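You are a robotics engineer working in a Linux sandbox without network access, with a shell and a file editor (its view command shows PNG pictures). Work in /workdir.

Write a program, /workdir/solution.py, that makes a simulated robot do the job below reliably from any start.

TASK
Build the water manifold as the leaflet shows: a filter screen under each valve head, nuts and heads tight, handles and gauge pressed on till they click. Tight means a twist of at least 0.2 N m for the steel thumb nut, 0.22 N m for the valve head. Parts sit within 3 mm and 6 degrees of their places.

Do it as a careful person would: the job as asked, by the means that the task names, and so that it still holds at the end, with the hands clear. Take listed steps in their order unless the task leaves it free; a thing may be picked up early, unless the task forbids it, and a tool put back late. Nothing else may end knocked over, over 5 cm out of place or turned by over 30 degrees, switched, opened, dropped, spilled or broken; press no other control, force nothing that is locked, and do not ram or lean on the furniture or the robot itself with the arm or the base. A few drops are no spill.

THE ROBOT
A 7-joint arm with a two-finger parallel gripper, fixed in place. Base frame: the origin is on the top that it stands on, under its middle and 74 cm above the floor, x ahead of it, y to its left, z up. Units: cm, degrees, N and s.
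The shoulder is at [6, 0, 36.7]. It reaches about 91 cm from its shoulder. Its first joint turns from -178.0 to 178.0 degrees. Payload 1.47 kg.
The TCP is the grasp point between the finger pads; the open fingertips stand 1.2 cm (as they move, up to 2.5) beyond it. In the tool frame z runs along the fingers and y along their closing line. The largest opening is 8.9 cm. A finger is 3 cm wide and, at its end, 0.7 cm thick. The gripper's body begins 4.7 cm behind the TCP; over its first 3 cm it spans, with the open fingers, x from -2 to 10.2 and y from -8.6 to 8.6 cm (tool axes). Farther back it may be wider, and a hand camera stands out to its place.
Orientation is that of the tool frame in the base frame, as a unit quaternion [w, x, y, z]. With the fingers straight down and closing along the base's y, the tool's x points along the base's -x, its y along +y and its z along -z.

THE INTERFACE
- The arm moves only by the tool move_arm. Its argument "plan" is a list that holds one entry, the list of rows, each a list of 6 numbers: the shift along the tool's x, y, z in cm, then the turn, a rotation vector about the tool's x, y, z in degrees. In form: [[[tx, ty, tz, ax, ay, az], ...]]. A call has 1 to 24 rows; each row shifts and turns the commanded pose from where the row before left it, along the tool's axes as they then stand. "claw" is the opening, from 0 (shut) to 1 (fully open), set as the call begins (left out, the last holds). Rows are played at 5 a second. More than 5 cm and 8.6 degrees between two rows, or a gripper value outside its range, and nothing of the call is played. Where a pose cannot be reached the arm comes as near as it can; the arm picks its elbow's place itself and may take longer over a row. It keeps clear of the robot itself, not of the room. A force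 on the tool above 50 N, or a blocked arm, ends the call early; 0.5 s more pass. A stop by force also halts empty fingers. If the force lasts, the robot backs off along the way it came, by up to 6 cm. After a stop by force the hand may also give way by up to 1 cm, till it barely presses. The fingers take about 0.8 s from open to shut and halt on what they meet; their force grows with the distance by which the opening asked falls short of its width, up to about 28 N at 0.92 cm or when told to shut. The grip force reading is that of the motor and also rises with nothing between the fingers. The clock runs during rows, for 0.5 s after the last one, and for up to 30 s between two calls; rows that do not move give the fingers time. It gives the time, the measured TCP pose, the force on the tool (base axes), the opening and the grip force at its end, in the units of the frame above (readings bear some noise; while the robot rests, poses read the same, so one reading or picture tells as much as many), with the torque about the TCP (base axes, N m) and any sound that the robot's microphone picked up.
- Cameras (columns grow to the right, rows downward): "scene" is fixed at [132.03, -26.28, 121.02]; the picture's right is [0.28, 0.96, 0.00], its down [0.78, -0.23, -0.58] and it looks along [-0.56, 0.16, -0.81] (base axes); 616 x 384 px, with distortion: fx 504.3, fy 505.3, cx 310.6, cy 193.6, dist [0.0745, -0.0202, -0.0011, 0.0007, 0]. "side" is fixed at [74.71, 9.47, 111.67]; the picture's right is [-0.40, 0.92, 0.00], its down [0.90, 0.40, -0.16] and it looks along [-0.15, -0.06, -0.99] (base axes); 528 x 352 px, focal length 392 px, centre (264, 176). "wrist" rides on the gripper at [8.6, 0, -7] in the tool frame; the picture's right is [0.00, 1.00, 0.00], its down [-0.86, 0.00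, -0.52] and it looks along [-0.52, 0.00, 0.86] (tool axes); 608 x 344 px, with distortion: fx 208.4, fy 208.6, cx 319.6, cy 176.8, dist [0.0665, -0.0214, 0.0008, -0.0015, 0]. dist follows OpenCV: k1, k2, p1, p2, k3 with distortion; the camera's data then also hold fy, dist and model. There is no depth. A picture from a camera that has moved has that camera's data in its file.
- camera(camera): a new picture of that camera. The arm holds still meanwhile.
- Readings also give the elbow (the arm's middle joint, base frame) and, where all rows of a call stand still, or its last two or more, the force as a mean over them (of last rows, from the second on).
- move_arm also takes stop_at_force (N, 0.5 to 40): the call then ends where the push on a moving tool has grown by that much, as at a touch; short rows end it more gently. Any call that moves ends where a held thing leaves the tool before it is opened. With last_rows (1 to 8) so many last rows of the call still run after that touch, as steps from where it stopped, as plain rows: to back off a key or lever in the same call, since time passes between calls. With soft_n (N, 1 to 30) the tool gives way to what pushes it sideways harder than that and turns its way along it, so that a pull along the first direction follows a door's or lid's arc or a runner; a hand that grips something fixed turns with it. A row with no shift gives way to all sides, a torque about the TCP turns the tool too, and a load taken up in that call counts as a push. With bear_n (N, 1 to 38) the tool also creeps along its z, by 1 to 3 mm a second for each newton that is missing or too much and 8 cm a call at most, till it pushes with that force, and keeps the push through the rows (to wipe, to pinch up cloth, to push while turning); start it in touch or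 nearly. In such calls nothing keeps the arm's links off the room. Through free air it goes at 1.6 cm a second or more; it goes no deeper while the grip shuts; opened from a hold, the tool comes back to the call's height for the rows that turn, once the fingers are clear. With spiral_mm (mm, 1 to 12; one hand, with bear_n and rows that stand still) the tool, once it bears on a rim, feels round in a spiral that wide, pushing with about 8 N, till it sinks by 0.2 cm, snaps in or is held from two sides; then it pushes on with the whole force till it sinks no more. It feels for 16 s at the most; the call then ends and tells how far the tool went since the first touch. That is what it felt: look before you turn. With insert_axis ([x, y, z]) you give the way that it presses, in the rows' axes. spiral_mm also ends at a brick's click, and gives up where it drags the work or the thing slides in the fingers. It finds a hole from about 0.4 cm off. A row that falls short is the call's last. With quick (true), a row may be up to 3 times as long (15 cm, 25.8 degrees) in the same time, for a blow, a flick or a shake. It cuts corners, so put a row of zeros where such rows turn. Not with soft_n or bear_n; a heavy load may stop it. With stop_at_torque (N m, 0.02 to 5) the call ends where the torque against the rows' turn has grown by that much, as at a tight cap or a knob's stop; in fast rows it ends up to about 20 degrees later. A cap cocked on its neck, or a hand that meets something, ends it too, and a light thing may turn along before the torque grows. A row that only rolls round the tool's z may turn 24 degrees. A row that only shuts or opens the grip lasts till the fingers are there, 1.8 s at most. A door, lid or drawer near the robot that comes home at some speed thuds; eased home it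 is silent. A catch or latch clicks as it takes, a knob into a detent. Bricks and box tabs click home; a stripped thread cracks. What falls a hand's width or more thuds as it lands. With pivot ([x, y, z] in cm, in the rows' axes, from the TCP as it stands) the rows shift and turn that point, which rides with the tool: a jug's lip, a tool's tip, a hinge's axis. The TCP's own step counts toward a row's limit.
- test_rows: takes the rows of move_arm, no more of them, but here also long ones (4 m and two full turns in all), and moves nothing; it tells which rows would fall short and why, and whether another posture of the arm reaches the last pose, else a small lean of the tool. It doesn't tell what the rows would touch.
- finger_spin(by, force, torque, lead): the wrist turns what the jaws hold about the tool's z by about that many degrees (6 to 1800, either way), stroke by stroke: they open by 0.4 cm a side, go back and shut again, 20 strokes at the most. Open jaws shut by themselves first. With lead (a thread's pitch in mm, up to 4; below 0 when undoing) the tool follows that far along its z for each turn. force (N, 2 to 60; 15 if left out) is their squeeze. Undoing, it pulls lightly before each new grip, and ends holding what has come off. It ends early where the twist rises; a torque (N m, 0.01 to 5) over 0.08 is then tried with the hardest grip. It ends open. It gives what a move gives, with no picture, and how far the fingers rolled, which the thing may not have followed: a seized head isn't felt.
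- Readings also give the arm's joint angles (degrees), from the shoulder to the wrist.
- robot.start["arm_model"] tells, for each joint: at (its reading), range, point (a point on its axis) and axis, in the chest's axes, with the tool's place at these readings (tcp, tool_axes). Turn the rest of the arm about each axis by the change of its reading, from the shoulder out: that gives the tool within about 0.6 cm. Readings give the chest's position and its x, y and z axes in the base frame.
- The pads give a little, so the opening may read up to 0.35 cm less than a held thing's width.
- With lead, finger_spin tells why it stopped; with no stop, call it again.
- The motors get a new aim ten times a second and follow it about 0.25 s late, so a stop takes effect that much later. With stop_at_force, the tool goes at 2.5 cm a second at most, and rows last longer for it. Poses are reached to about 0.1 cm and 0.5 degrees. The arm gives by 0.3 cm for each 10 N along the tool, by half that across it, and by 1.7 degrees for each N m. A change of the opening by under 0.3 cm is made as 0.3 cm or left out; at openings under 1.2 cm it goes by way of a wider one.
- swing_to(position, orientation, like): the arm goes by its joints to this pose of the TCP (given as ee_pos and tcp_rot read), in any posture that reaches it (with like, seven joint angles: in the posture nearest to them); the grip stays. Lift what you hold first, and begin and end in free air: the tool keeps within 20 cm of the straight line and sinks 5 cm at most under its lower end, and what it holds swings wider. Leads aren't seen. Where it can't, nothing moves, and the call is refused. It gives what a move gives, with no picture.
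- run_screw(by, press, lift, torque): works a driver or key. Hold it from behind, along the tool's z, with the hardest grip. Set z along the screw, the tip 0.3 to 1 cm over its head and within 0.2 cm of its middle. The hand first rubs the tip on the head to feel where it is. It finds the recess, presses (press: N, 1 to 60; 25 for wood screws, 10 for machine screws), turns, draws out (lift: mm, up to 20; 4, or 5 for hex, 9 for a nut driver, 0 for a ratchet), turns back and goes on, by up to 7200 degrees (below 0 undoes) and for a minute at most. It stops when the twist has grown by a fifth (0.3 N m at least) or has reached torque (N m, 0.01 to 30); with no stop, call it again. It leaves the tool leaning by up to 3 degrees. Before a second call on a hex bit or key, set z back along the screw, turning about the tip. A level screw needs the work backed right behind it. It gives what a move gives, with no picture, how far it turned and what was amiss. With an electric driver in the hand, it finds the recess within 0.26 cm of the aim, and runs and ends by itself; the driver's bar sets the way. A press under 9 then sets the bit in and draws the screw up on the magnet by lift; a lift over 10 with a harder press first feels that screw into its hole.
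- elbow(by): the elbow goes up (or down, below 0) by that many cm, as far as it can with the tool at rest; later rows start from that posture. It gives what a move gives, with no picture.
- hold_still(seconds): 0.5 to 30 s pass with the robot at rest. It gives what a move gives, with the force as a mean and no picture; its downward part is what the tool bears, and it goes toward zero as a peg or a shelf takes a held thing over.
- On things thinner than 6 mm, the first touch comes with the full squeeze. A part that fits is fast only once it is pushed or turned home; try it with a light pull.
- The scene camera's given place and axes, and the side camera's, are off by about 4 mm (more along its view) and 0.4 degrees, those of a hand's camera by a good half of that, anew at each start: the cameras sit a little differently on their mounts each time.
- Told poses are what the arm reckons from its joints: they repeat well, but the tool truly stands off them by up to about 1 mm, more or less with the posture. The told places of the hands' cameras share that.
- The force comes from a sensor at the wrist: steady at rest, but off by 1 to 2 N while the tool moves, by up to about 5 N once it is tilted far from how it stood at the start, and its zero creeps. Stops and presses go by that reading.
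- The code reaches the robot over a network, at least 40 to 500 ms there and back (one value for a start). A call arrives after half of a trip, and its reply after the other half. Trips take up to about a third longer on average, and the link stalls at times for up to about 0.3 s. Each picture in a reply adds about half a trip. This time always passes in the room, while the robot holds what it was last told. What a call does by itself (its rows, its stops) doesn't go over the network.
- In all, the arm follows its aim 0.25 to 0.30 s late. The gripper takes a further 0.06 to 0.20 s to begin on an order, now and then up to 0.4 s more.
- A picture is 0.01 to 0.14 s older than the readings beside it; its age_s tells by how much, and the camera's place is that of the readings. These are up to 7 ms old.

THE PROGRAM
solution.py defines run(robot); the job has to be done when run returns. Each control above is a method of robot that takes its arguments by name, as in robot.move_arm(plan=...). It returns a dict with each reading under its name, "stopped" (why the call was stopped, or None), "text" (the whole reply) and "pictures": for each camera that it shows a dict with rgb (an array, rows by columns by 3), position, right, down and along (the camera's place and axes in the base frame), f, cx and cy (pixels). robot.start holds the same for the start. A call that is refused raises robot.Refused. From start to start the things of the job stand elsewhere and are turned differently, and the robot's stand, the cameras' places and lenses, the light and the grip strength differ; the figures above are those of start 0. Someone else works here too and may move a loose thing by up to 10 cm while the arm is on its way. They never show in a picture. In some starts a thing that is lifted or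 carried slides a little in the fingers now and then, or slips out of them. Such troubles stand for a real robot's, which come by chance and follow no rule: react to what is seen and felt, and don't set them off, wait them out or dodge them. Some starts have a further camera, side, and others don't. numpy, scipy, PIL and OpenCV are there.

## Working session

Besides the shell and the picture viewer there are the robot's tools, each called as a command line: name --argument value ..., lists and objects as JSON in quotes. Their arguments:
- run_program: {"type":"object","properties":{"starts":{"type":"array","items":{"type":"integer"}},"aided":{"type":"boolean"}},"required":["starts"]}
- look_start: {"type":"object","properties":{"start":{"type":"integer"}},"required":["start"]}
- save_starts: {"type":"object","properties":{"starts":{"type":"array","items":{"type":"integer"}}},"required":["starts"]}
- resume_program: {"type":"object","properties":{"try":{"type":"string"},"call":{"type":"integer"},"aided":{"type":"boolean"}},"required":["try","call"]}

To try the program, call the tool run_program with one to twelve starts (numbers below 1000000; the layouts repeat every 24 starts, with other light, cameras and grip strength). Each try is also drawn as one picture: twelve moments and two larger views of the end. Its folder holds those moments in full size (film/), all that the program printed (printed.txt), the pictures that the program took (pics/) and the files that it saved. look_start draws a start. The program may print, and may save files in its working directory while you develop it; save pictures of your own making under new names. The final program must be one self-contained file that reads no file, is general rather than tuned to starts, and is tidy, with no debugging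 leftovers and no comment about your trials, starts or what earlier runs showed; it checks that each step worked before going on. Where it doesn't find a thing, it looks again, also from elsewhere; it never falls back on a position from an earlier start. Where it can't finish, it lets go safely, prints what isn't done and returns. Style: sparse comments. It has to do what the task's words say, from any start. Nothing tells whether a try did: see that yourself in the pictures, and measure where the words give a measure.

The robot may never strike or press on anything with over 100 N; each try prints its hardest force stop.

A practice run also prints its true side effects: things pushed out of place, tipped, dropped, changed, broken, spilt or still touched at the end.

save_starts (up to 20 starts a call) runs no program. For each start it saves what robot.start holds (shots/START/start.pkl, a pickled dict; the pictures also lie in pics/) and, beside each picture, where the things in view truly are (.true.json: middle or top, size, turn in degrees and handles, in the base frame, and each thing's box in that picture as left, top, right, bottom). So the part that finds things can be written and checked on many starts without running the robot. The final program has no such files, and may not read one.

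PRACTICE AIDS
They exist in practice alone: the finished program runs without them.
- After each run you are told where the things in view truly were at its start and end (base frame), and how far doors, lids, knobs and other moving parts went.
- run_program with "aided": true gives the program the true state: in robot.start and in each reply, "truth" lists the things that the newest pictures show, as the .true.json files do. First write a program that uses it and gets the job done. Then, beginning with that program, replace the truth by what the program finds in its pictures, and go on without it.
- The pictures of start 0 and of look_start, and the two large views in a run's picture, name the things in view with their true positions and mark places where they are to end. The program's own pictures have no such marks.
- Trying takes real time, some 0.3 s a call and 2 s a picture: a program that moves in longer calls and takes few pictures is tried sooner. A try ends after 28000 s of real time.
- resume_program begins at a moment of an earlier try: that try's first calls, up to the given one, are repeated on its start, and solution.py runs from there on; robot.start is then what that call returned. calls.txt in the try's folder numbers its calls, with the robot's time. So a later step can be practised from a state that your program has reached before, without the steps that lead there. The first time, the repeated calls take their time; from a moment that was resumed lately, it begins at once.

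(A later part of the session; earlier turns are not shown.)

```bash
cd /workdir && cat src/p0_base.py src/p1_parts.py
```

```text
"""Builds the water manifold: bars, clamp bars, nuts, screens, valve heads, handles, gauge.

Units are cm, degrees and N. A pose is a 4 x 4 matrix in the base frame.
"""
import collections
import contextlib
import functools
import itertools
import operator

import cv2
import numpy as np
from scipy import ndimage, optimize
from scipy.spatial.transform import Rotation

X, Y, Z = np.eye(3)


class Trouble(Exception):
    """A step did not work out; it may be tried again."""


class Hopeless(Exception):
    """The job can't be carried on."""


# ---------------------------------------------------------------- geometry

def length(v):
    return np.sqrt(np.einsum("...i,...i", v, v))


def unit(v):
    v = np.asarray(v, float)
    return v / np.maximum(length(v), 1e-12)[..., None]


def turn(axis, degrees):
    return cv2.Rodrigues(np.radians(degrees) * unit(axis))[0]


def pose(position=(0, 0, 0), rotation=None):
    T = np.eye(4)
    T[:3, 3] = position
    if rotation is not None:
        T[:3, :3] = rotation
    return T


def flat_pose(x, y, z, yaw):
    return pose((x, y, z), turn(Z, yaw))


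def frame(z, x_hint):
    z = unit(z)
    y = unit(np.cross(z, x_hint))
    return np.column_stack([np.cross(y, z), y, z])


def inverse(T):
    return pose(-T[:3, :3].T @ T[:3, 3], T[:3, :3].T)


def apply(T, points):
    return np.asarray(points, float) @ T[:3, :3].T + T[:3, 3]


def apply_each(poses, points):
    return points @ np.swapaxes(poses[..., :3, :3], -1, -2) + poses[..., None, :3, 3]


def shifted(T, by):
    return pose(T[:3, 3] + by, T[:3, :3])


def nudged(T, twist):
    """T moved by twist[:3] and turned about its own origin by twist[3:] (radians)."""
    return pose(T[:3, 3] + twist[:3], cv2.Rodrigues(np.array(twist[3:], float))[0] @ T[:3, :3])


def rotvec(R):
    return Rotation.from_matrix(R).as_rotvec()


def twist_between(A, B):
    return np.r_[B[:3, 3] - A[:3, 3], rotvec(B[:3, :3] @ A[:3, :3].T)]


def distance(A, B):
    return float(np.linalg.norm(A[:3, 3] - B[:3, 3]))


def angle(a, b):
    return float(np.degrees(np.arccos(np.clip(unit(a) @ unit(b), -1, 1))))


def rotation_onto(a, b):
    axis = np.cross(a, b)
    return turn(axis if np.linalg.norm(axis) > 1e-9 else X, angle(a, b))


def heading(v):
    return float(np.degrees(np.arctan2(v[1], v[0])))


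def wrap(degrees, period=360):
    return (degrees + period / 2) % period - period / 2


class Solid:
    """A convex body between two polygons of equally many corners."""

    def __init__(self, low, high, smooth=False, colour=None):
        self.corners = np.vstack([low, high]).astype(float)
        self.smooth = smooth
        self.colour = colour

    def at(self, T):
        low, high = np.split(apply(T, self.corners), 2)
        return Solid(low, high, self.smooth, self.colour)


def box(x0, x1, y0, y1, z0, z1, colour=None):
    ring = [(x0, y0), (x1, y0), (x1, y1), (x0, y1)]
    return Solid([(*p, z0) for p in ring], [(*p, z1) for p in ring], colour=colour)


def drum(radius, z0, z1, colour=None, sides=24, top=None, phase=0):
    a = np.radians(phase + 360 * np.arange(sides) / sides)
    ring = np.c_[np.cos(a), np.sin(a), np.zeros(sides)]
    return Solid(ring * radius + Z * z0, ring * (top or radius) + Z * z1, sides > 8, colour)


class Shape:
    """A union of convex solids, with their faces and edges."""

    def __init__(self, *solids):
        self.solids = solids
        normals, offsets, starts, ends, sides, sharp = [], [], [], [], [], []
        for solid in solids:
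            low, high = np.split(solid.corners, 2)
            n, first = len(low), len(offsets)
            low_next, high_next = np.roll(low, -1, 0), np.roll(high, -1, 0)
            caps = [np.cross(r[n // 3] - r[0], r[2 * n // 3] - r[0]) for r in (low, high)]
            normal = unit(np.vstack([np.cross(low_next - low, high - low), caps]))
            anchor = np.vstack([low, low[0], high[0]])
            normal *= np.sign(np.sum(normal * (anchor - solid.corners.mean(0)), 1))[:, None]
            starts.append(first)
            normals.extend(normal)
            offsets.extend(np.sum(normal * anchor, 1))
            for i in range(n):
                ends += [(low[i], high[i]), (low[i], low_next[i]), (high[i], high_next[i])]
                sides += [(first + i, first + j) for j in ((i - 1) % n, n, n + 1)]
                sharp += [not solid.smooth, True, True]
        self.normals, self.offsets = np.array(normals), np.array(offsets)
        self.starts, self.ends = np.array(starts), np.array(ends)
        self.sides, self.sharp = np.array(sides), np.array(sharp)
        self.corners = np.vstack([s.corners for s in solids])
        self.radius = float(np.linalg.norm(self.corners, axis=1).max())

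    def gap(self, points):
        """Lower bound of each point's distance from the shape; below 0 inside."""
        heights = points @ self.normals.T - self.offsets
        return np.maximum.reduceat(heights, self.starts, axis=-1).min(-1)

    def hides(self, eye, points, shrink=0.015):
        if len(points) * len(self.offsets) > 2e5:
            return np.concatenate([self.hides(eye, half) for half in np.array_split(points, 2)])
        rate = (points - eye) @ self.normals.T
        rate[np.abs(rate) < 1e-9] = 1e-9
        t = (self.offsets - shrink - self.normals @ eye) / rate
        enter = np.maximum.reduceat(np.where(rate < 0, t, 0), self.starts, axis=1)
        leave = np.minimum.reduceat(np.where(rate > 0, t, 1), self.starts, axis=1)
        return (enter < leave).any(1)

    def along_edges(self, edges, spacing):
        """Evenly spread samples of these edges, as edge numbers and fractions."""
        lengths = length(self.ends[edges, 1] - self.ends[edges, 0])
        total = np.cumsum(lengths)
        marks = np.arange(spacing / 2, total[-1], spacing)
        k = np.searchsorted(total, marks)
        return edges[k], 1 - (total[k] - marks) / lengths[k]

    def edge_points(self, edges, fraction):
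        a, b = self.ends[edges, 0], self.ends[edges, 1]
        return a + (b - a) * fraction[:, None], unit(b - a)

    def visible_edges(self, eye, spacing):
        front = (self.normals @ eye > self.offsets)[self.sides]
        drawn = (front[:, 0] != front[:, 1]) | (self.sharp & front.any(1))
        edges, fraction = self.along_edges(np.flatnonzero(drawn), spacing)
        seen = ~self.hides(eye, self.edge_points(edges, fraction)[0])
        return edges[seen], fraction[seen]

    def wire(self, spacing):
        return self.edge_points(*self.along_edges(np.flatnonzero(self.sharp), spacing))[0]

    def cloud(self):
        return self.wire(0.4)


def tip_depth(gap):
    """How far the fingertips stand beyond the TCP at this opening."""
    return float(np.sqrt(5.5 ** 2 - (gap / 2 - 0.9) ** 2) - 2.99)


def finger_solids(gap):
    tip, inner = tip_depth(gap), gap / 2

    def slab(x, y0, y1, z):
        return [(-x, y0, z), (x, y0, z), (x, y1, z), (-x, y1, z)]

    one = [box(-1.55, 1.55, inner, inner + 0.7, tip - 1.7, tip),
           Solid(slab(1.55, inner, inner + 1.25, tip - 4.1), slab(1.55, inner, inner + 1.0, tip - 1.7)),
           Solid(slab(1.6, inner + 0.2, inner + 3.4, tip - 6.9), slab(1.6, inner + 0.2, inner + 1.9, tip - 3.8)),
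           Solid(slab(1.6, 1.2, 5.6, -9.0), slab(1.6, inner + 0.3, inner + 3.9, tip - 5.6))]
    return one + [s.at(flat_pose(0, 0, 0, 180)) for s in one]


class View:
    """A picture with its camera's pose and lens."""

    def __init__(self, picture, tool=None, gap=None):
        self.rgb = np.ascontiguousarray(picture["rgb"])
        axes = np.column_stack([picture[k] for k in ("right", "down", "along")])
        self.told = pose(picture["position"], frame(axes[:, 2], axes[:, 0]))
        self.pose = self.told
        self.focal = np.array([picture["f"], picture.get("fy", picture["f"])])
        self.centre = np.array([picture["cx"], picture["cy"]])
        self.dist = np.array(picture.get("dist", np.zeros(5)), float)
        self.tool = tool
        self.size = np.array(self.rgb.shape[1::-1])
        self.clear = np.zeros(self.rgb.shape[:2], np.uint8)
        self.clear[3:-3, 3:-3] = 1
        if tool is not None:
            self.clear[-20:] = 0
            for solid in finger_solids(gap):
                self.fill(self.clear, apply(tool, solid.corners), 0)
            self.clear = cv2.erode(self.clear, np.ones((7, 7), np.uint8))

    @property
    def eye(self):
        return self.pose[:3, 3]

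    def tones(self):
        return np.log(self.rgb.astype(np.float32) + 60)

    def project(self, points):
        local = (np.asarray(points, float) - self.eye) @ self.pose[:3, :3]
        flat = local[..., :2] / np.maximum(local[..., 2:], 0.5)
        x, y = flat[..., 0], flat[..., 1]
        r2 = np.minimum(x * x + y * y, 3.2)
        k1, k2, p1, p2, k3 = self.dist
        radial = 1 + r2 * (k1 + r2 * (k2 + r2 * k3))
        bent = np.stack([x * radial + 2 * p1 * x * y + p2 * (r2 + 2 * x * x),
                         y * radial + 2 * p2 * x * y + p1 * (r2 + 2 * y * y)], -1)
        return bent * self.focal + self.centre

    def rays(self, pixels):
        bent = (np.asarray(pixels, float).reshape(-1, 1, 2) - self.centre) / self.focal
        flat = cv2.undistortPoints(bent, np.eye(3), self.dist).reshape(-1, 2)
        return unit(np.c_[flat, np.ones(len(flat))]) @ self.pose[:3, :3].T

    def on_level(self, pixels, z):
        rays = self.rays(pixels)
        return self.eye + rays * ((z - self.eye[2]) / np.minimum(rays[:, 2:], -1e-3))

    def fill(self, canvas, points, value):
        pixels = np.clip(self.project(points), -3000, 3000)
        hull = cv2.convexHull(np.round(pixels * 8).astype(np.int32))
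        cv2.fillConvexPoly(canvas, hull, value, shift=3)

    def shows(self, pixels):
        u, v = np.moveaxis(np.clip(np.round(pixels), 0, self.size - 1).astype(int), -1, 0)
        return self.clear[v, u] > 0

    def scale(self, point):
        """Pixels per cm at this point."""
        return self.focal[0] / max((point - self.eye) @ self.pose[:3, 2], 3.0)


def sample(image, pixels):
    pixels = np.asarray(pixels, np.float32)
    return cv2.remap(image, pixels[..., 0], pixels[..., 1], cv2.INTER_LINEAR, borderMode=cv2.BORDER_REPLICATE)


# ---------------------------------------------------------------- the things of the job

MAT_TOP = 1.2
MAT_SPAN = (-42, 42, -18, 14)
TABLE_EDGE = -22.3
BAR_Y, STUD_X, PORT_X, PORT_TOP = 4.4, 10.3, 5.5, 2.7
SEAT_Z, SADDLE_TOP, STUD_TOP = 2.7, 4.6, 7.7
HALF_TURN = flat_pose(0, 0, 0, 180)
ALONG_X = pose(rotation=turn(Y, 90))


def twice(*solids):
    return [*solids, *(s.at(HALF_TURN) for s in solids)]


def hole(radius, z, way=1):
    return drum(radius, z, z + 0.02 * way, "hole", sides=16)


def bracket_shape():
    saddle = twice(box(9.52, 11.1, -7.18, 7.18, 1.7, SEAT_Z, "black"),
                   box(9.52, 11.1, -3.0, 3.0, SEAT_Z, SADDLE_TOP, "black"),
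                   box(9.52, 11.1, 5.8, 7.18, SEAT_Z, SADDLE_TOP, "black"),
                   box(9.52, 11.1, -7.18, -5.8, SEAT_Z, SADDLE_TOP, "black"),
                   drum(0.27, SADDLE_TOP, STUD_TOP, "steel", sides=12).at(pose((STUD_X, 0, 0))))
    return Shape(box(-13.45, 13.45, -9.45, 8.45, MAT_TOP, 1.7, "steel"),
                 box(-8.5, 8.5, 3.2, 5.6, 1.7, 1.72, "red"), box(-2.2, 2.2, 0.3, 1.7, 1.7, 1.72, "red"),
                 box(-8.5, 8.5, -5.6, -3.2, 1.7, 1.72, "blue"), box(-2.2, 2.2, -8.9, -7.5, 1.7, 1.72, "blue"), *saddle)


def bar_shape(colour):
    def octagon(flat, x0, x1, paint):
        return drum(flat / np.cos(np.pi / 8), x0, x1, paint, sides=8, phase=22.5).at(ALONG_X)

    solids = [octagon(1.3, -11.3, 11.3, "brass"),
              *twice(octagon(1.6, 8.1, 9.4, colour), drum(1.2, 11.3, 12.48, "brass").at(ALONG_X))]
    for x in (-PORT_X, PORT_X):
        solids += [s.at(pose((x, 0, 0))) for s in (drum(1.18, 0.6, PORT_TOP, "brass"), hole(0.83, PORT_TOP))]
        solids.append(drum(0.7, 1.3, 2.7, "brass").at(pose((x, 0, 0.2), turn(X, 90))))
    if colour == "blue":
        solids += [drum(0.86, 1.1, PORT_TOP, "brass"), hole(0.56, PORT_TOP)]
    return Shape(*solids)


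def handle_shape(colour):
    ring = np.array([turn(Z, a) @ (1.83, y, 0) for a in (0, 90, 180, 270) for y in (-0.15, 0.15)])
    lobes = Solid(ring - 0.4 * Z, ring + 0.9 * Z, True, colour)
    return Shape(lobes, lobes.at(flat_pose(0, 0, 0, 45)), drum(0.9, -0.9, -0.4, colour),
                 drum(0.71, 0.9, 0.94, "white"), hole(0.38, -0.9, -1))


BRACKET = bracket_shape()
HOT_BAR, COLD_BAR = bar_shape("red"), bar_shape("blue")
CLAMP = Shape(box(-6.6, 6.6, -0.75, 0.75, -0.7, 0.7, "steel"), hole(0.35, 0.7), hole(0.35, -0.7, -1))
NUT = Shape(drum(1.23, -0.4, 0.89, "steel"), drum(0.73, -0.89, -0.4, "steel"), hole(0.29, 0.89), hole(0.29, -0.89, -1))
SCREEN = Shape(drum(0.74, -0.6, 0.6, "mesh"), *(drum(0.75, 0.6 * s, 1.3 * s, "white", top=0.65) for s in (1, -1)))
HEAD = Shape(drum(1.79, -2.45, -0.2, "brass", sides=6, phase=30), drum(1.58, -0.2, 0.15, "brass", top=1.44),
             drum(1.02, 0.15, 1.32, "brass"), drum(0.34, 1.32, 2.42, "brass"), hole(1.28, -2.45, -1))
RED_HANDLE, BLUE_HANDLE = handle_shape("red"), handle_shape("blue")
GAUGE = Shape(drum(1.98, 0.4, 2.0, "black"), drum(1.83, 2.0, 2.04, "white"), drum(0.74, -0.3, 0.4, "brass"),
              drum(0.47, -2.0, -0.3, "brass"))
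RING = Shape(drum(1.6, -0.7, 0.7, "brown"), hole(0.55, 0.7))


def resting(tilts, yaws, spins=(0,), about=Y):
    return [turn(Z, yaw) @ turn(about, tilt) @ turn(Z, spin) for tilt in tilts for yaw in yaws for spin in spins]


class Kind:
    """A sort of part.

    paint and rests: its telling colour and the ways it may lie.
    width and band: its width in the jaws and the span of its z that they may hold.
    floor: the lowest z of the part that the fingertips may reach at its seat.
    heights: its height where it would meet the seat's rim, where it is entered, and where it is home.
    """

    def __init__(self, name, shape, count, paint, rests, width=0, band=(), floor=0, heights=(0, 0, 0), thread=None):
        self.name, self.shape, self.count, self.paint, self.rests = name, shape, count, paint, rests
        self.width, self.band, self.floor, self.thread = width, band, floor, thread
        self.rim, self.entered, self.home = heights
        self.long = shape.radius > 4


Thread = collections.namedtuple("Thread", "lead torque")
ROUND, FINE = range(0, 360, 20), range(0, 360, 6)
HOT, COLD = (Kind(name, shape, 1, "brass", resting([0], FINE), 2.6, (-0.7, 0.55), -1.7, (5.9, 4.1, 4.1))
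             for name, shape in (("hot bar", HOT_BAR), ("cold bar", COLD_BAR)))
CLAMPS = Kind("clamp bar", CLAMP, 2, "pale", resting([0, 90], FINE[:30], about=X) + resting([10], FINE),
              1.5, (-0.5, 0.7), -1.2, (8.4, 6.1, 6.1))
NUTS = Kind("thumb nut", NUT, 2, "pale", resting([0, 180], [0]) + resting([90], ROUND),
            2.4, (-0.4, 0.89), -0.65, (8.6, 8.3, 7.7), Thread(1.0, 0.28))
SCREENS = Kind("filter screen", SCREEN, 4, "pale", resting([0], [0]) + resting([90], ROUND[:9]),
               1.5, (0.2, 1.3), -0.8, (8.1, 6.7, 6.7))
HEADS = Kind("valve head", HEAD, 4, "brass", resting([0], ROUND[:3]) + resting([65, 90, 110, 130], ROUND, [30]),
             3.6, (-1.7, -0.2), -2.2, (9.25, 8.95, 8.2), Thread(2.0, 0.31))
REDS, BLUES = (Kind(paint + " handle", shape, 2, paint, resting([0, 180], [0, 15, 30]) + resting([30, 90], ROUND),
                    3.7, (-0.4, 0.9), -1.6, (11.5, 10.6, 10.5))
               for paint, shape in (("red", RED_HANDLE), ("blue", BLUE_HANDLE)))
GAUGES = Kind("gauge", GAUGE, 1, "pale", resting([0, 180], [0]) + resting([55, 90], ROUND),
              3.9, (0.4, 2.0), -1.0, (8.8, 7.58, 7.35))
RINGS = Kind("ring", RING, 1, "brown", resting([0], [0]))
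FAMILIES = [(HOT, COLD), (GAUGES,), (CLAMPS,), (REDS,), (BLUES,), (HEADS,), (RINGS,), (NUTS, SCREENS)]

BENCH = Shape(box(-150, 150, TABLE_EDGE, 60, -4, 0), box(*MAT_SPAN, 0, MAT_TOP))
LEAFLET = Shape(Solid([(-21.1, 0, 0.4), (21.1, 0, 0.4), (21.1, 0.05, 0.4), (-21.1, 0.05, 0.4)],
                      [(-21.1, 15.1, 26.5), (21.1, 15.1, 26.5), (21.1, 15.15, 26.5), (-21.1, 15.15, 26.5)]))
LEAFLET_STAND = Shape(Solid([(-21.2, -0.3, 0), (21.2, -0.3, 0), (21.2, 17, 0), (-21.2, 17, 0)],
                            [(-21.2, 15.1, 26.7), (21.2, 15.1, 26.7), (21.2, 17, 26.7), (-21.2, 17, 26.7)]))
SHOULDER = np.array([6.0, 0.0, 36.7])
STAND = Shape(box(-18, 12.5, -13.3, 22.2, 6.8, 10), drum(10, 0, 7, sides=12),
              drum(6.4, 10, 12, sides=12).at(pose((6, 0, 0))),
              drum(5.2, 12, 32, sides=12).at(pose((6, 0, 0))),
              drum(3.5, 10, 120, sides=12).at(pose((-10.9, 16.5, 0))))
CAMERA_MOUNT = pose((8.55, 0, -7.03), frame((-0.517, 0, 0.856), Y))


@functools.lru_cache(None)
def hand_model(gap):
    """The hand's shape and points on its edges, in the tool frame."""
    shape = Shape(*finger_solids(gap), box(-2, 2, -3, 3, -7.7, -4.7), box(-3.9, 3.9, -5.5, 5.5, -15, -7.7),
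                  box(-5.6, -3.9, -2, 2, -14.5, -8), box(3.9, 8, -1.2, 1.2, -14.5, -8),
                  box(-2.2, 2.2, -2.2, 2.2, -2.7, 0).at(CAMERA_MOUNT), drum(4.4, -26, -15, sides=8))
    return shape, np.vstack([shape.corners, shape.wire(2.0)])
```

```bash
cd /workdir && cat src/p4_arm.py
```

```text
# ---------------------------------------------------------------- the arm

class Kinematics:
    """Forward and inverse kinematics, for many postures at once."""

    def __init__(self, start):
        model = start["arm_model"]
        chest = pose(start["chest position"], np.array(start["chest axes"]).T)
        self.at = np.array(model["at"])
        self.points = apply(chest, model["point"])
        self.axes = unit(np.array(model["axis"]) @ chest[:3, :3].T)
        axes = np.array(model["tool_axes"])
        self.tool = chest @ pose(model["tcp"], frame(axes[2], axes[0]))
        self.low, self.high = (np.array(model["range"]) + (7, -7)).T
        self.low[3] = 33  # short of a straight elbow

    def forward(self, joints):
        """Tool poses, and a point on each joint's axis with that axis."""
        change = np.radians(np.atleast_2d(joints) - self.at)
        n = len(change)
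        turns = Rotation.from_rotvec((change[..., None] * self.axes).reshape(-1, 3)).as_matrix()
        turns = turns.reshape(n, 7, 3, 3)
        R, t = np.broadcast_to(np.eye(3), (n, 3, 3)), np.zeros((n, 3))
        points, axes = [], []
        for i in range(7):
            points.append(R @ self.points[i] + t)
            axes.append(R @ self.axes[i])
            R = R @ turns[:, i]
            t = points[-1] - R @ self.points[i]
        T = np.tile(np.eye(4), (n, 1, 1))
        T[:, :3, :3], T[:, :3, 3] = R, t
        return T @ self.tool, np.stack(points, 1), np.stack(axes, 1)

    def solve(self, targets, seeds, swivel=0.05, rounds=25, leeway=0):
        """Postures near the seeds that reach the targets, and which of them are usable."""
        targets = np.asarray(targets).reshape(-1, 4, 4)
        q = np.array(np.broadcast_to(seeds, (len(targets), 7)), float)
        freedom = np.array([1, 1, swivel, 1, 1, 1, 1])
        miss = np.ones(len(q))
        for _ in range(rounds):
            busy = np.flatnonzero(miss > 0.02)
            if not len(busy):
                break
            T, points, axes = self.forward(q[busy])
            error = np.c_[targets[busy, :3, 3] - T[:, :3, 3],
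                          20 * rotvec(targets[busy, :3, :3] @ T[:, :3, :3].transpose(0, 2, 1))]
            miss[busy] = np.linalg.norm(error, axis=1)
            Jt = np.concatenate([np.cross(axes, T[:, None, :3, 3] - points), 20 * axes], 2) * freedom[:, None]
            damping = (0.05 + 0.3 * miss[busy])[:, None, None] * np.eye(6)
            step = Jt @ np.linalg.solve(Jt.transpose(0, 2, 1) @ Jt + damping, error[..., None])
            step = np.degrees(step[..., 0]) * freedom
            q[busy] += step / np.maximum(1, np.abs(step).max(1, keepdims=True) / 30)
            q[:, 3] = np.maximum(q[:, 3], self.low[3] - 4)
        return q, (miss < 0.1) & ((q >= self.low - leeway) & (q <= self.high + leeway)).all(1)

    def postures(self, targets, swivel=0):
        """Elbow-up postures for these tool poses, and which of them are usable."""
        targets = np.asarray(targets).reshape(-1, 4, 4)
        wrist = targets[:, :3, 3] - 24 * targets[:, :3, 2] - SHOULDER
        bearing = np.degrees(np.arctan2(wrist[:, 1], wrist[:, 0]))
        R = targets[:, :3, :3]
        yaw = np.degrees(np.arctan2(R[:, 1, 0] + R[:, 0, 1], R[:, 0, 0] - R[:, 1, 1]))
        seeds = np.tile([0.0, 30, swivel, 105, 0, 45, 0], (len(targets), 1))
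        seeds[:, 0], seeds[:, 6] = bearing - 0.7 * swivel, wrap(bearing - yaw)
        q = self.solve(targets, seeds)[0]
        q[:, [4, 6]] = wrap(q[:, [4, 6]])
        return self.solve(targets, q, rounds=5)

    def links(self, joints):
        """Centres and radii of balls that cover the arm from the shoulder to the wrist."""
        _, points, axes = self.forward(joints)
        shoulder, elbow, wrist = points[:, 1], points[:, 3], points[:, 5]
        upper, hinge, fore, across = axes[:, 2], axes[:, 3], axes[:, 4], axes[:, 5]
        balls = [(shoulder, 6.5), (shoulder + 8 * axes[:, 1], 6), (shoulder + 10 * upper + 5 * axes[:, 1], 6),
                 (shoulder + 18 * upper, 6), (elbow + 4 * hinge - 4 * upper, 6), (elbow, 6), (elbow - 8 * hinge, 6),
                 (wrist - 26 * fore - 6 * hinge, 6.5), (wrist - 26 * fore, 5.5), (wrist - 19 * fore, 5.5),
                 (wrist - 12 * fore - 4 * across, 5.5), (wrist - 6 * fore - 8 * across, 4.5),
                 (wrist - 8 * across, 5), (wrist - 3 * across, 5), (wrist + 2 * across, 5.5)]
        return np.stack([b[0] for b in balls], 1), np.array([b[1] for b in balls])


class Thing:
    """A part, and where it is taken to be."""

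    def __init__(self, kind, T):
        self.kind, self.pose, self.fitted = kind, T, False
        self.failures = self.turned = 0


class Scene:
    """What stands in the room, and how far the robot keeps from it."""

    def __init__(self):
        self.bench = self.bracket = self.leaflet = None
        self.things, self.last_seen = [], {}

    def of(self, kind):
        return [t for t in self.things if t.kind is kind]

    def loose(self, kind):
        return [t for t in self.of(kind) if not t.fitted]

    def forget(self, thing):
        self.things.remove(thing)
        self.last_seen[thing.kind] = thing.pose[:3, 3]

    def furniture(self):
        return [(STAND, np.eye(4)), (LEAFLET_STAND, self.leaflet)]

    def settled(self, kind, T):
        """The pose made exact where the part stands upright on level ground."""
        if kind in (CLAMPS, SCREENS) and T[2, 2] < 0:
            T = T @ pose(rotation=turn(X, 180))
        corners = kind.shape.corners
        level = self.ground(T[None, :3, 3])[0] - corners[:, 2].min()
        if abs(T[2, 3] - level) > 0.35 or abs(T[2, 0]) * kind.shape.radius > 0.4 or T[2, 2] < 0.985:
            return T
        return flat_pose(*T[:2, 3], level, heading(T[:3, 0]))

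    def bodies(self, skip=()):
        things = [(t.kind.shape, t.pose) for t in self.things if t not in skip]
        return things + ([(BRACKET, self.bracket)] if self.bracket is not None else [])

    def near(self, point, reach, skip=()):
        return [(shape, T) for shape, T in self.bodies(skip) if length(T[:3, 3] - point) < shape.radius + reach]

    def assembly(self, point):
        """The bracket and what is fitted to it, as far as they lie near a point, in the bracket's frame."""
        bodies = [(BRACKET, self.bracket)] + [(t.kind.shape, t.pose) for t in self.things if t.fitted]
        return Shape(*(s.at(inverse(self.bracket) @ T) for shape, T in bodies for s in shape.solids
                       if not s.smooth or length(apply(T, s.corners) - point).min() < 9))

    def move_bracket(self, T):
        for thing in self.things:
            if thing.fitted:
                thing.pose = T @ inverse(self.bracket) @ thing.pose
        self.bracket = T

    def ground(self, points):
        """The height of the table, the mat or the bracket's plate under these points."""
        height = np.zeros(points.shape[:-1])
        for solid, T in ((BENCH.solids[1], self.bench), (BRACKET.solids[0], self.bracket)):
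            local, low, high = apply(inverse(T), points), solid.corners.min(0), solid.corners.max(0)
            height[((local > low) & (local < high))[..., :2].all(-1)] = high[2]
        return height

    def furniture_gaps(self, points):
        gaps = [STAND.gap(points) - 0.8]
        gaps.append(points[..., 2] - 12 if self.bench is None else BENCH.gap(apply(inverse(self.bench), points)))
        if self.leaflet is not None:
            gaps.append(LEAFLET_STAND.gap(apply(inverse(self.leaflet), points)) - 0.8)
        return np.min(gaps, 0)

    def gap(self, points, skip=()):
        """The least distance of these points from anything."""
        points = points.reshape(-1, 3)
        least = self.furniture_gaps(points).min()
        points = points[points[:, 2] < 16]
        for shape, T in self.bodies(skip):
            near = points[np.linalg.norm(points - T[:3, 3], axis=1) < shape.radius + 3]
            if len(near):
                least = min(least, shape.gap(apply(inverse(T), near)).min())
        return least

    def cloud(self, centre, skip=()):
        """Points on the things round a place."""
        points = np.vstack([apply(T, shape.cloud) for shape, T in self.bodies(skip)])
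        return points[np.linalg.norm(points - centre, axis=1) < 16]

    def hand_gap(self, tool, opening, cloud):
        """The hand's least distance from a cloud of points and, but for its fingertips, from the furniture."""
        shape, points = hand_model(round(opening, 1))
        local = apply(inverse(tool), cloud)
        local = local[(local[:, 2] < 4) & ((np.abs(local[:, 0]) < 3) | (local[:, 2] < -3))]
        least = self.furniture_gaps(apply(tool, points[points[:, 2] < 0])).min() - 0.3
        return min(least, shape.gap(local).min()) if len(local) else least

    def arm_gap(self, centres, radii):
        least = (centres[..., 2] - radii - 9).min()
        if self.leaflet is not None:
            least = min(least, (leaflet_distance(apply(inverse(self.leaflet), centres)) - radii).min())
        return least


def leaflet_distance(points):
    slope = unit([0, 15.1, 26.5])
    nearest = np.clip(points[..., :1], -21.1, 21.1) * X + np.clip(points @ slope, 0, 30.5)[..., None] * slope
    return np.linalg.norm(points - nearest, axis=-1)


def row_between(A, B):
    step = inverse(A) @ B
    return [float(v) for v in np.r_[step[:3, 3], np.degrees(rotvec(step[:3, :3]))]]


def straight(A, B, step=4.5, degrees=8.0):
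    """Evenly spaced poses after A, up to B."""
    twist = twist_between(A, B)
    n = int(np.ceil(max(distance(A, B) / step, np.degrees(np.linalg.norm(twist[3:])) / degrees, 1)))
    return [nudged(A, twist * (i + 1) / n) for i in range(n)]


STILL = [0.0] * 6
WIDEST = 8.87


class Arm:
    """Moves the arm and keeps its latest readings."""

    def __init__(self, robot, scene):
        self.robot, self.scene = robot, scene
        self.kin = Kinematics(robot.start)
        self.load, self.clicks = None, 0
        self.read(robot.start)

    def read(self, reply):
        w, x, y, z = reply["tcp_rot"]
        self.tool = pose(reply["ee_pos"], Rotation.from_quat([x, y, z, w]).as_matrix())
        self.joints = np.array(reply["joint angles"])
        self.opening = reply["finger_gap"]
        self.force = np.array(reply["force"])
        self.clicks += any(word in reply["text"].partition("heard")[2] for word in ("snap", "click"))
        self.reply = reply
        return reply

    def play(self, rows, opening=None, **options):
        if opening is not None:
            options["claw"] = float(np.clip(opening / WIDEST, 0, 1))
        return self.read(self.robot.move_arm(plan=[rows], **options))

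    def grip(self, opening):
        self.play([STILL] * 3, opening)

    def follow(self, poses, **options):
        """Goes through the poses; tells whether nothing stopped it."""
        poses = list(poses)
        while poses:
            poses = straight(self.tool, poses[0], 4.95, 8.5) + poses[1:]
            leg, poses = poses[:23], poses[23:]
            reply = self.play([row_between(a, b) for a, b in zip([self.tool] + leg, leg)] + [STILL], **options)
            options.pop("opening", None)
            if reply["stopped"] or not self.is_at(leg[-1], 1.2, 4):
                return False
        return True

    def is_at(self, T, cm, degrees):
        return distance(self.tool, T) < cm and np.linalg.norm(twist_between(self.tool, T)[3:]) < np.radians(degrees)

    def line(self, target, step=3.0, **options):
        return self.follow(straight(self.tool, target, step), **options)

    def swing(self, joints):
        T = self.kin.forward(joints)[0][0]
        x, y, z, w = Rotation.from_matrix(T[:3, :3]).as_quat()
        try:
            self.read(self.robot.swing_to(position=T[:3, 3].tolist(), orientation=[w, x, y, z], like=joints.tolist()))
        except self.robot.Refused:
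            return False
        self.play([STILL])
        return self.is_at(T, 1.2, 4)

    def room(self, joints, opening):
        """The least distance of arm, hand and load from the scene, over these postures."""
        points, skip = hand_model(round(opening, 1))[1], ()
        if self.load:
            thing, hold = self.load
            points, skip = np.vstack([points, apply(hold, thing.kind.shape.wire(2.0))]), (thing,)
        points = apply_each(self.kin.forward(joints)[0], points)
        return min(self.scene.gap(points, skip), self.scene.arm_gap(*self.kin.links(joints)))

    def raised(self, joints, height):
        """A posture with the tool that much higher, drawn toward mid-reach."""
        T = self.kin.forward(joints)[0][0]
        out = (T[:3, 3] - SHOULDER) * (1, 1, 0)
        reach = np.linalg.norm(out)
        pull = np.clip(np.clip(reach, 36, 62) - reach, -0.6 * height, 0.6 * height)
        q, usable = self.kin.solve(shifted(T, height * Z + pull * unit(out)), joints, leeway=5)
        return q[0] if usable[0] else self.raised(joints, height - 4) if height > 4 else joints

    def route(self, start, goal, opening):
        """Postures along a free way from start to goal."""
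        need = min(2.0, self.room(start, opening) - 0.2, self.room(goal, opening) - 0.2)
        middle = (start + goal) / 2
        lifts = ((0, 0), (0, 5), (5, 0), (6, 6), (12, 12), (20, 20), (30, 30))
        detours = [[]] + [[np.r_[middle[0], 10, 0, 105, q[4:6], middle[6]]] for q in (middle, np.r_[[0] * 5, 65])]
        for detour, (rise, fall) in itertools.product(detours, lifts):
            stops = [start, self.raised(start, rise), *detour, self.raised(goal, fall), goal]
            path = np.vstack([np.linspace(a, b, int(np.abs(b - a).max()) + 2) for a, b in zip(stops, stops[1:])])
            if self.room(path[::2], opening) >= need:
                return path
        return None

    def travel(self, goal, opening=None, first=()):
        """Goes through the poses in first, then by a free way to the posture goal."""
        widest = max(self.opening, opening or 0)
        start = self.joints
        for T in first:
            start = self.kin.solve(T, start, swivel=1)[0][0]
        path = self.route(start, goal, widest)
        if path is None:
            return False
        poses, previous = [self.tool, *first], None
        for T in self.kin.forward(path)[0]:
            row = row_between(poses[-1], T)
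            if previous is not None and (np.linalg.norm(row[:3]) > 4.9 or np.linalg.norm(row[3:]) > 8.5):
                poses += straight(poses[-1], previous, 4.95, 8.55)
            previous = T
        poses += straight(poses[-1], previous, 4.95, 8.55)
        arrived = self.follow(poses[1:], opening=opening)
        if arrived and np.abs(self.joints - goal).max() < 40:
            return True
        if self.reply["stopped"] or self.room(np.linspace(self.joints, goal, 30), widest) < 1.5:
            return arrived
        return self.swing(goal) or (arrived and self.is_at(previous, 1.2, 4))
```

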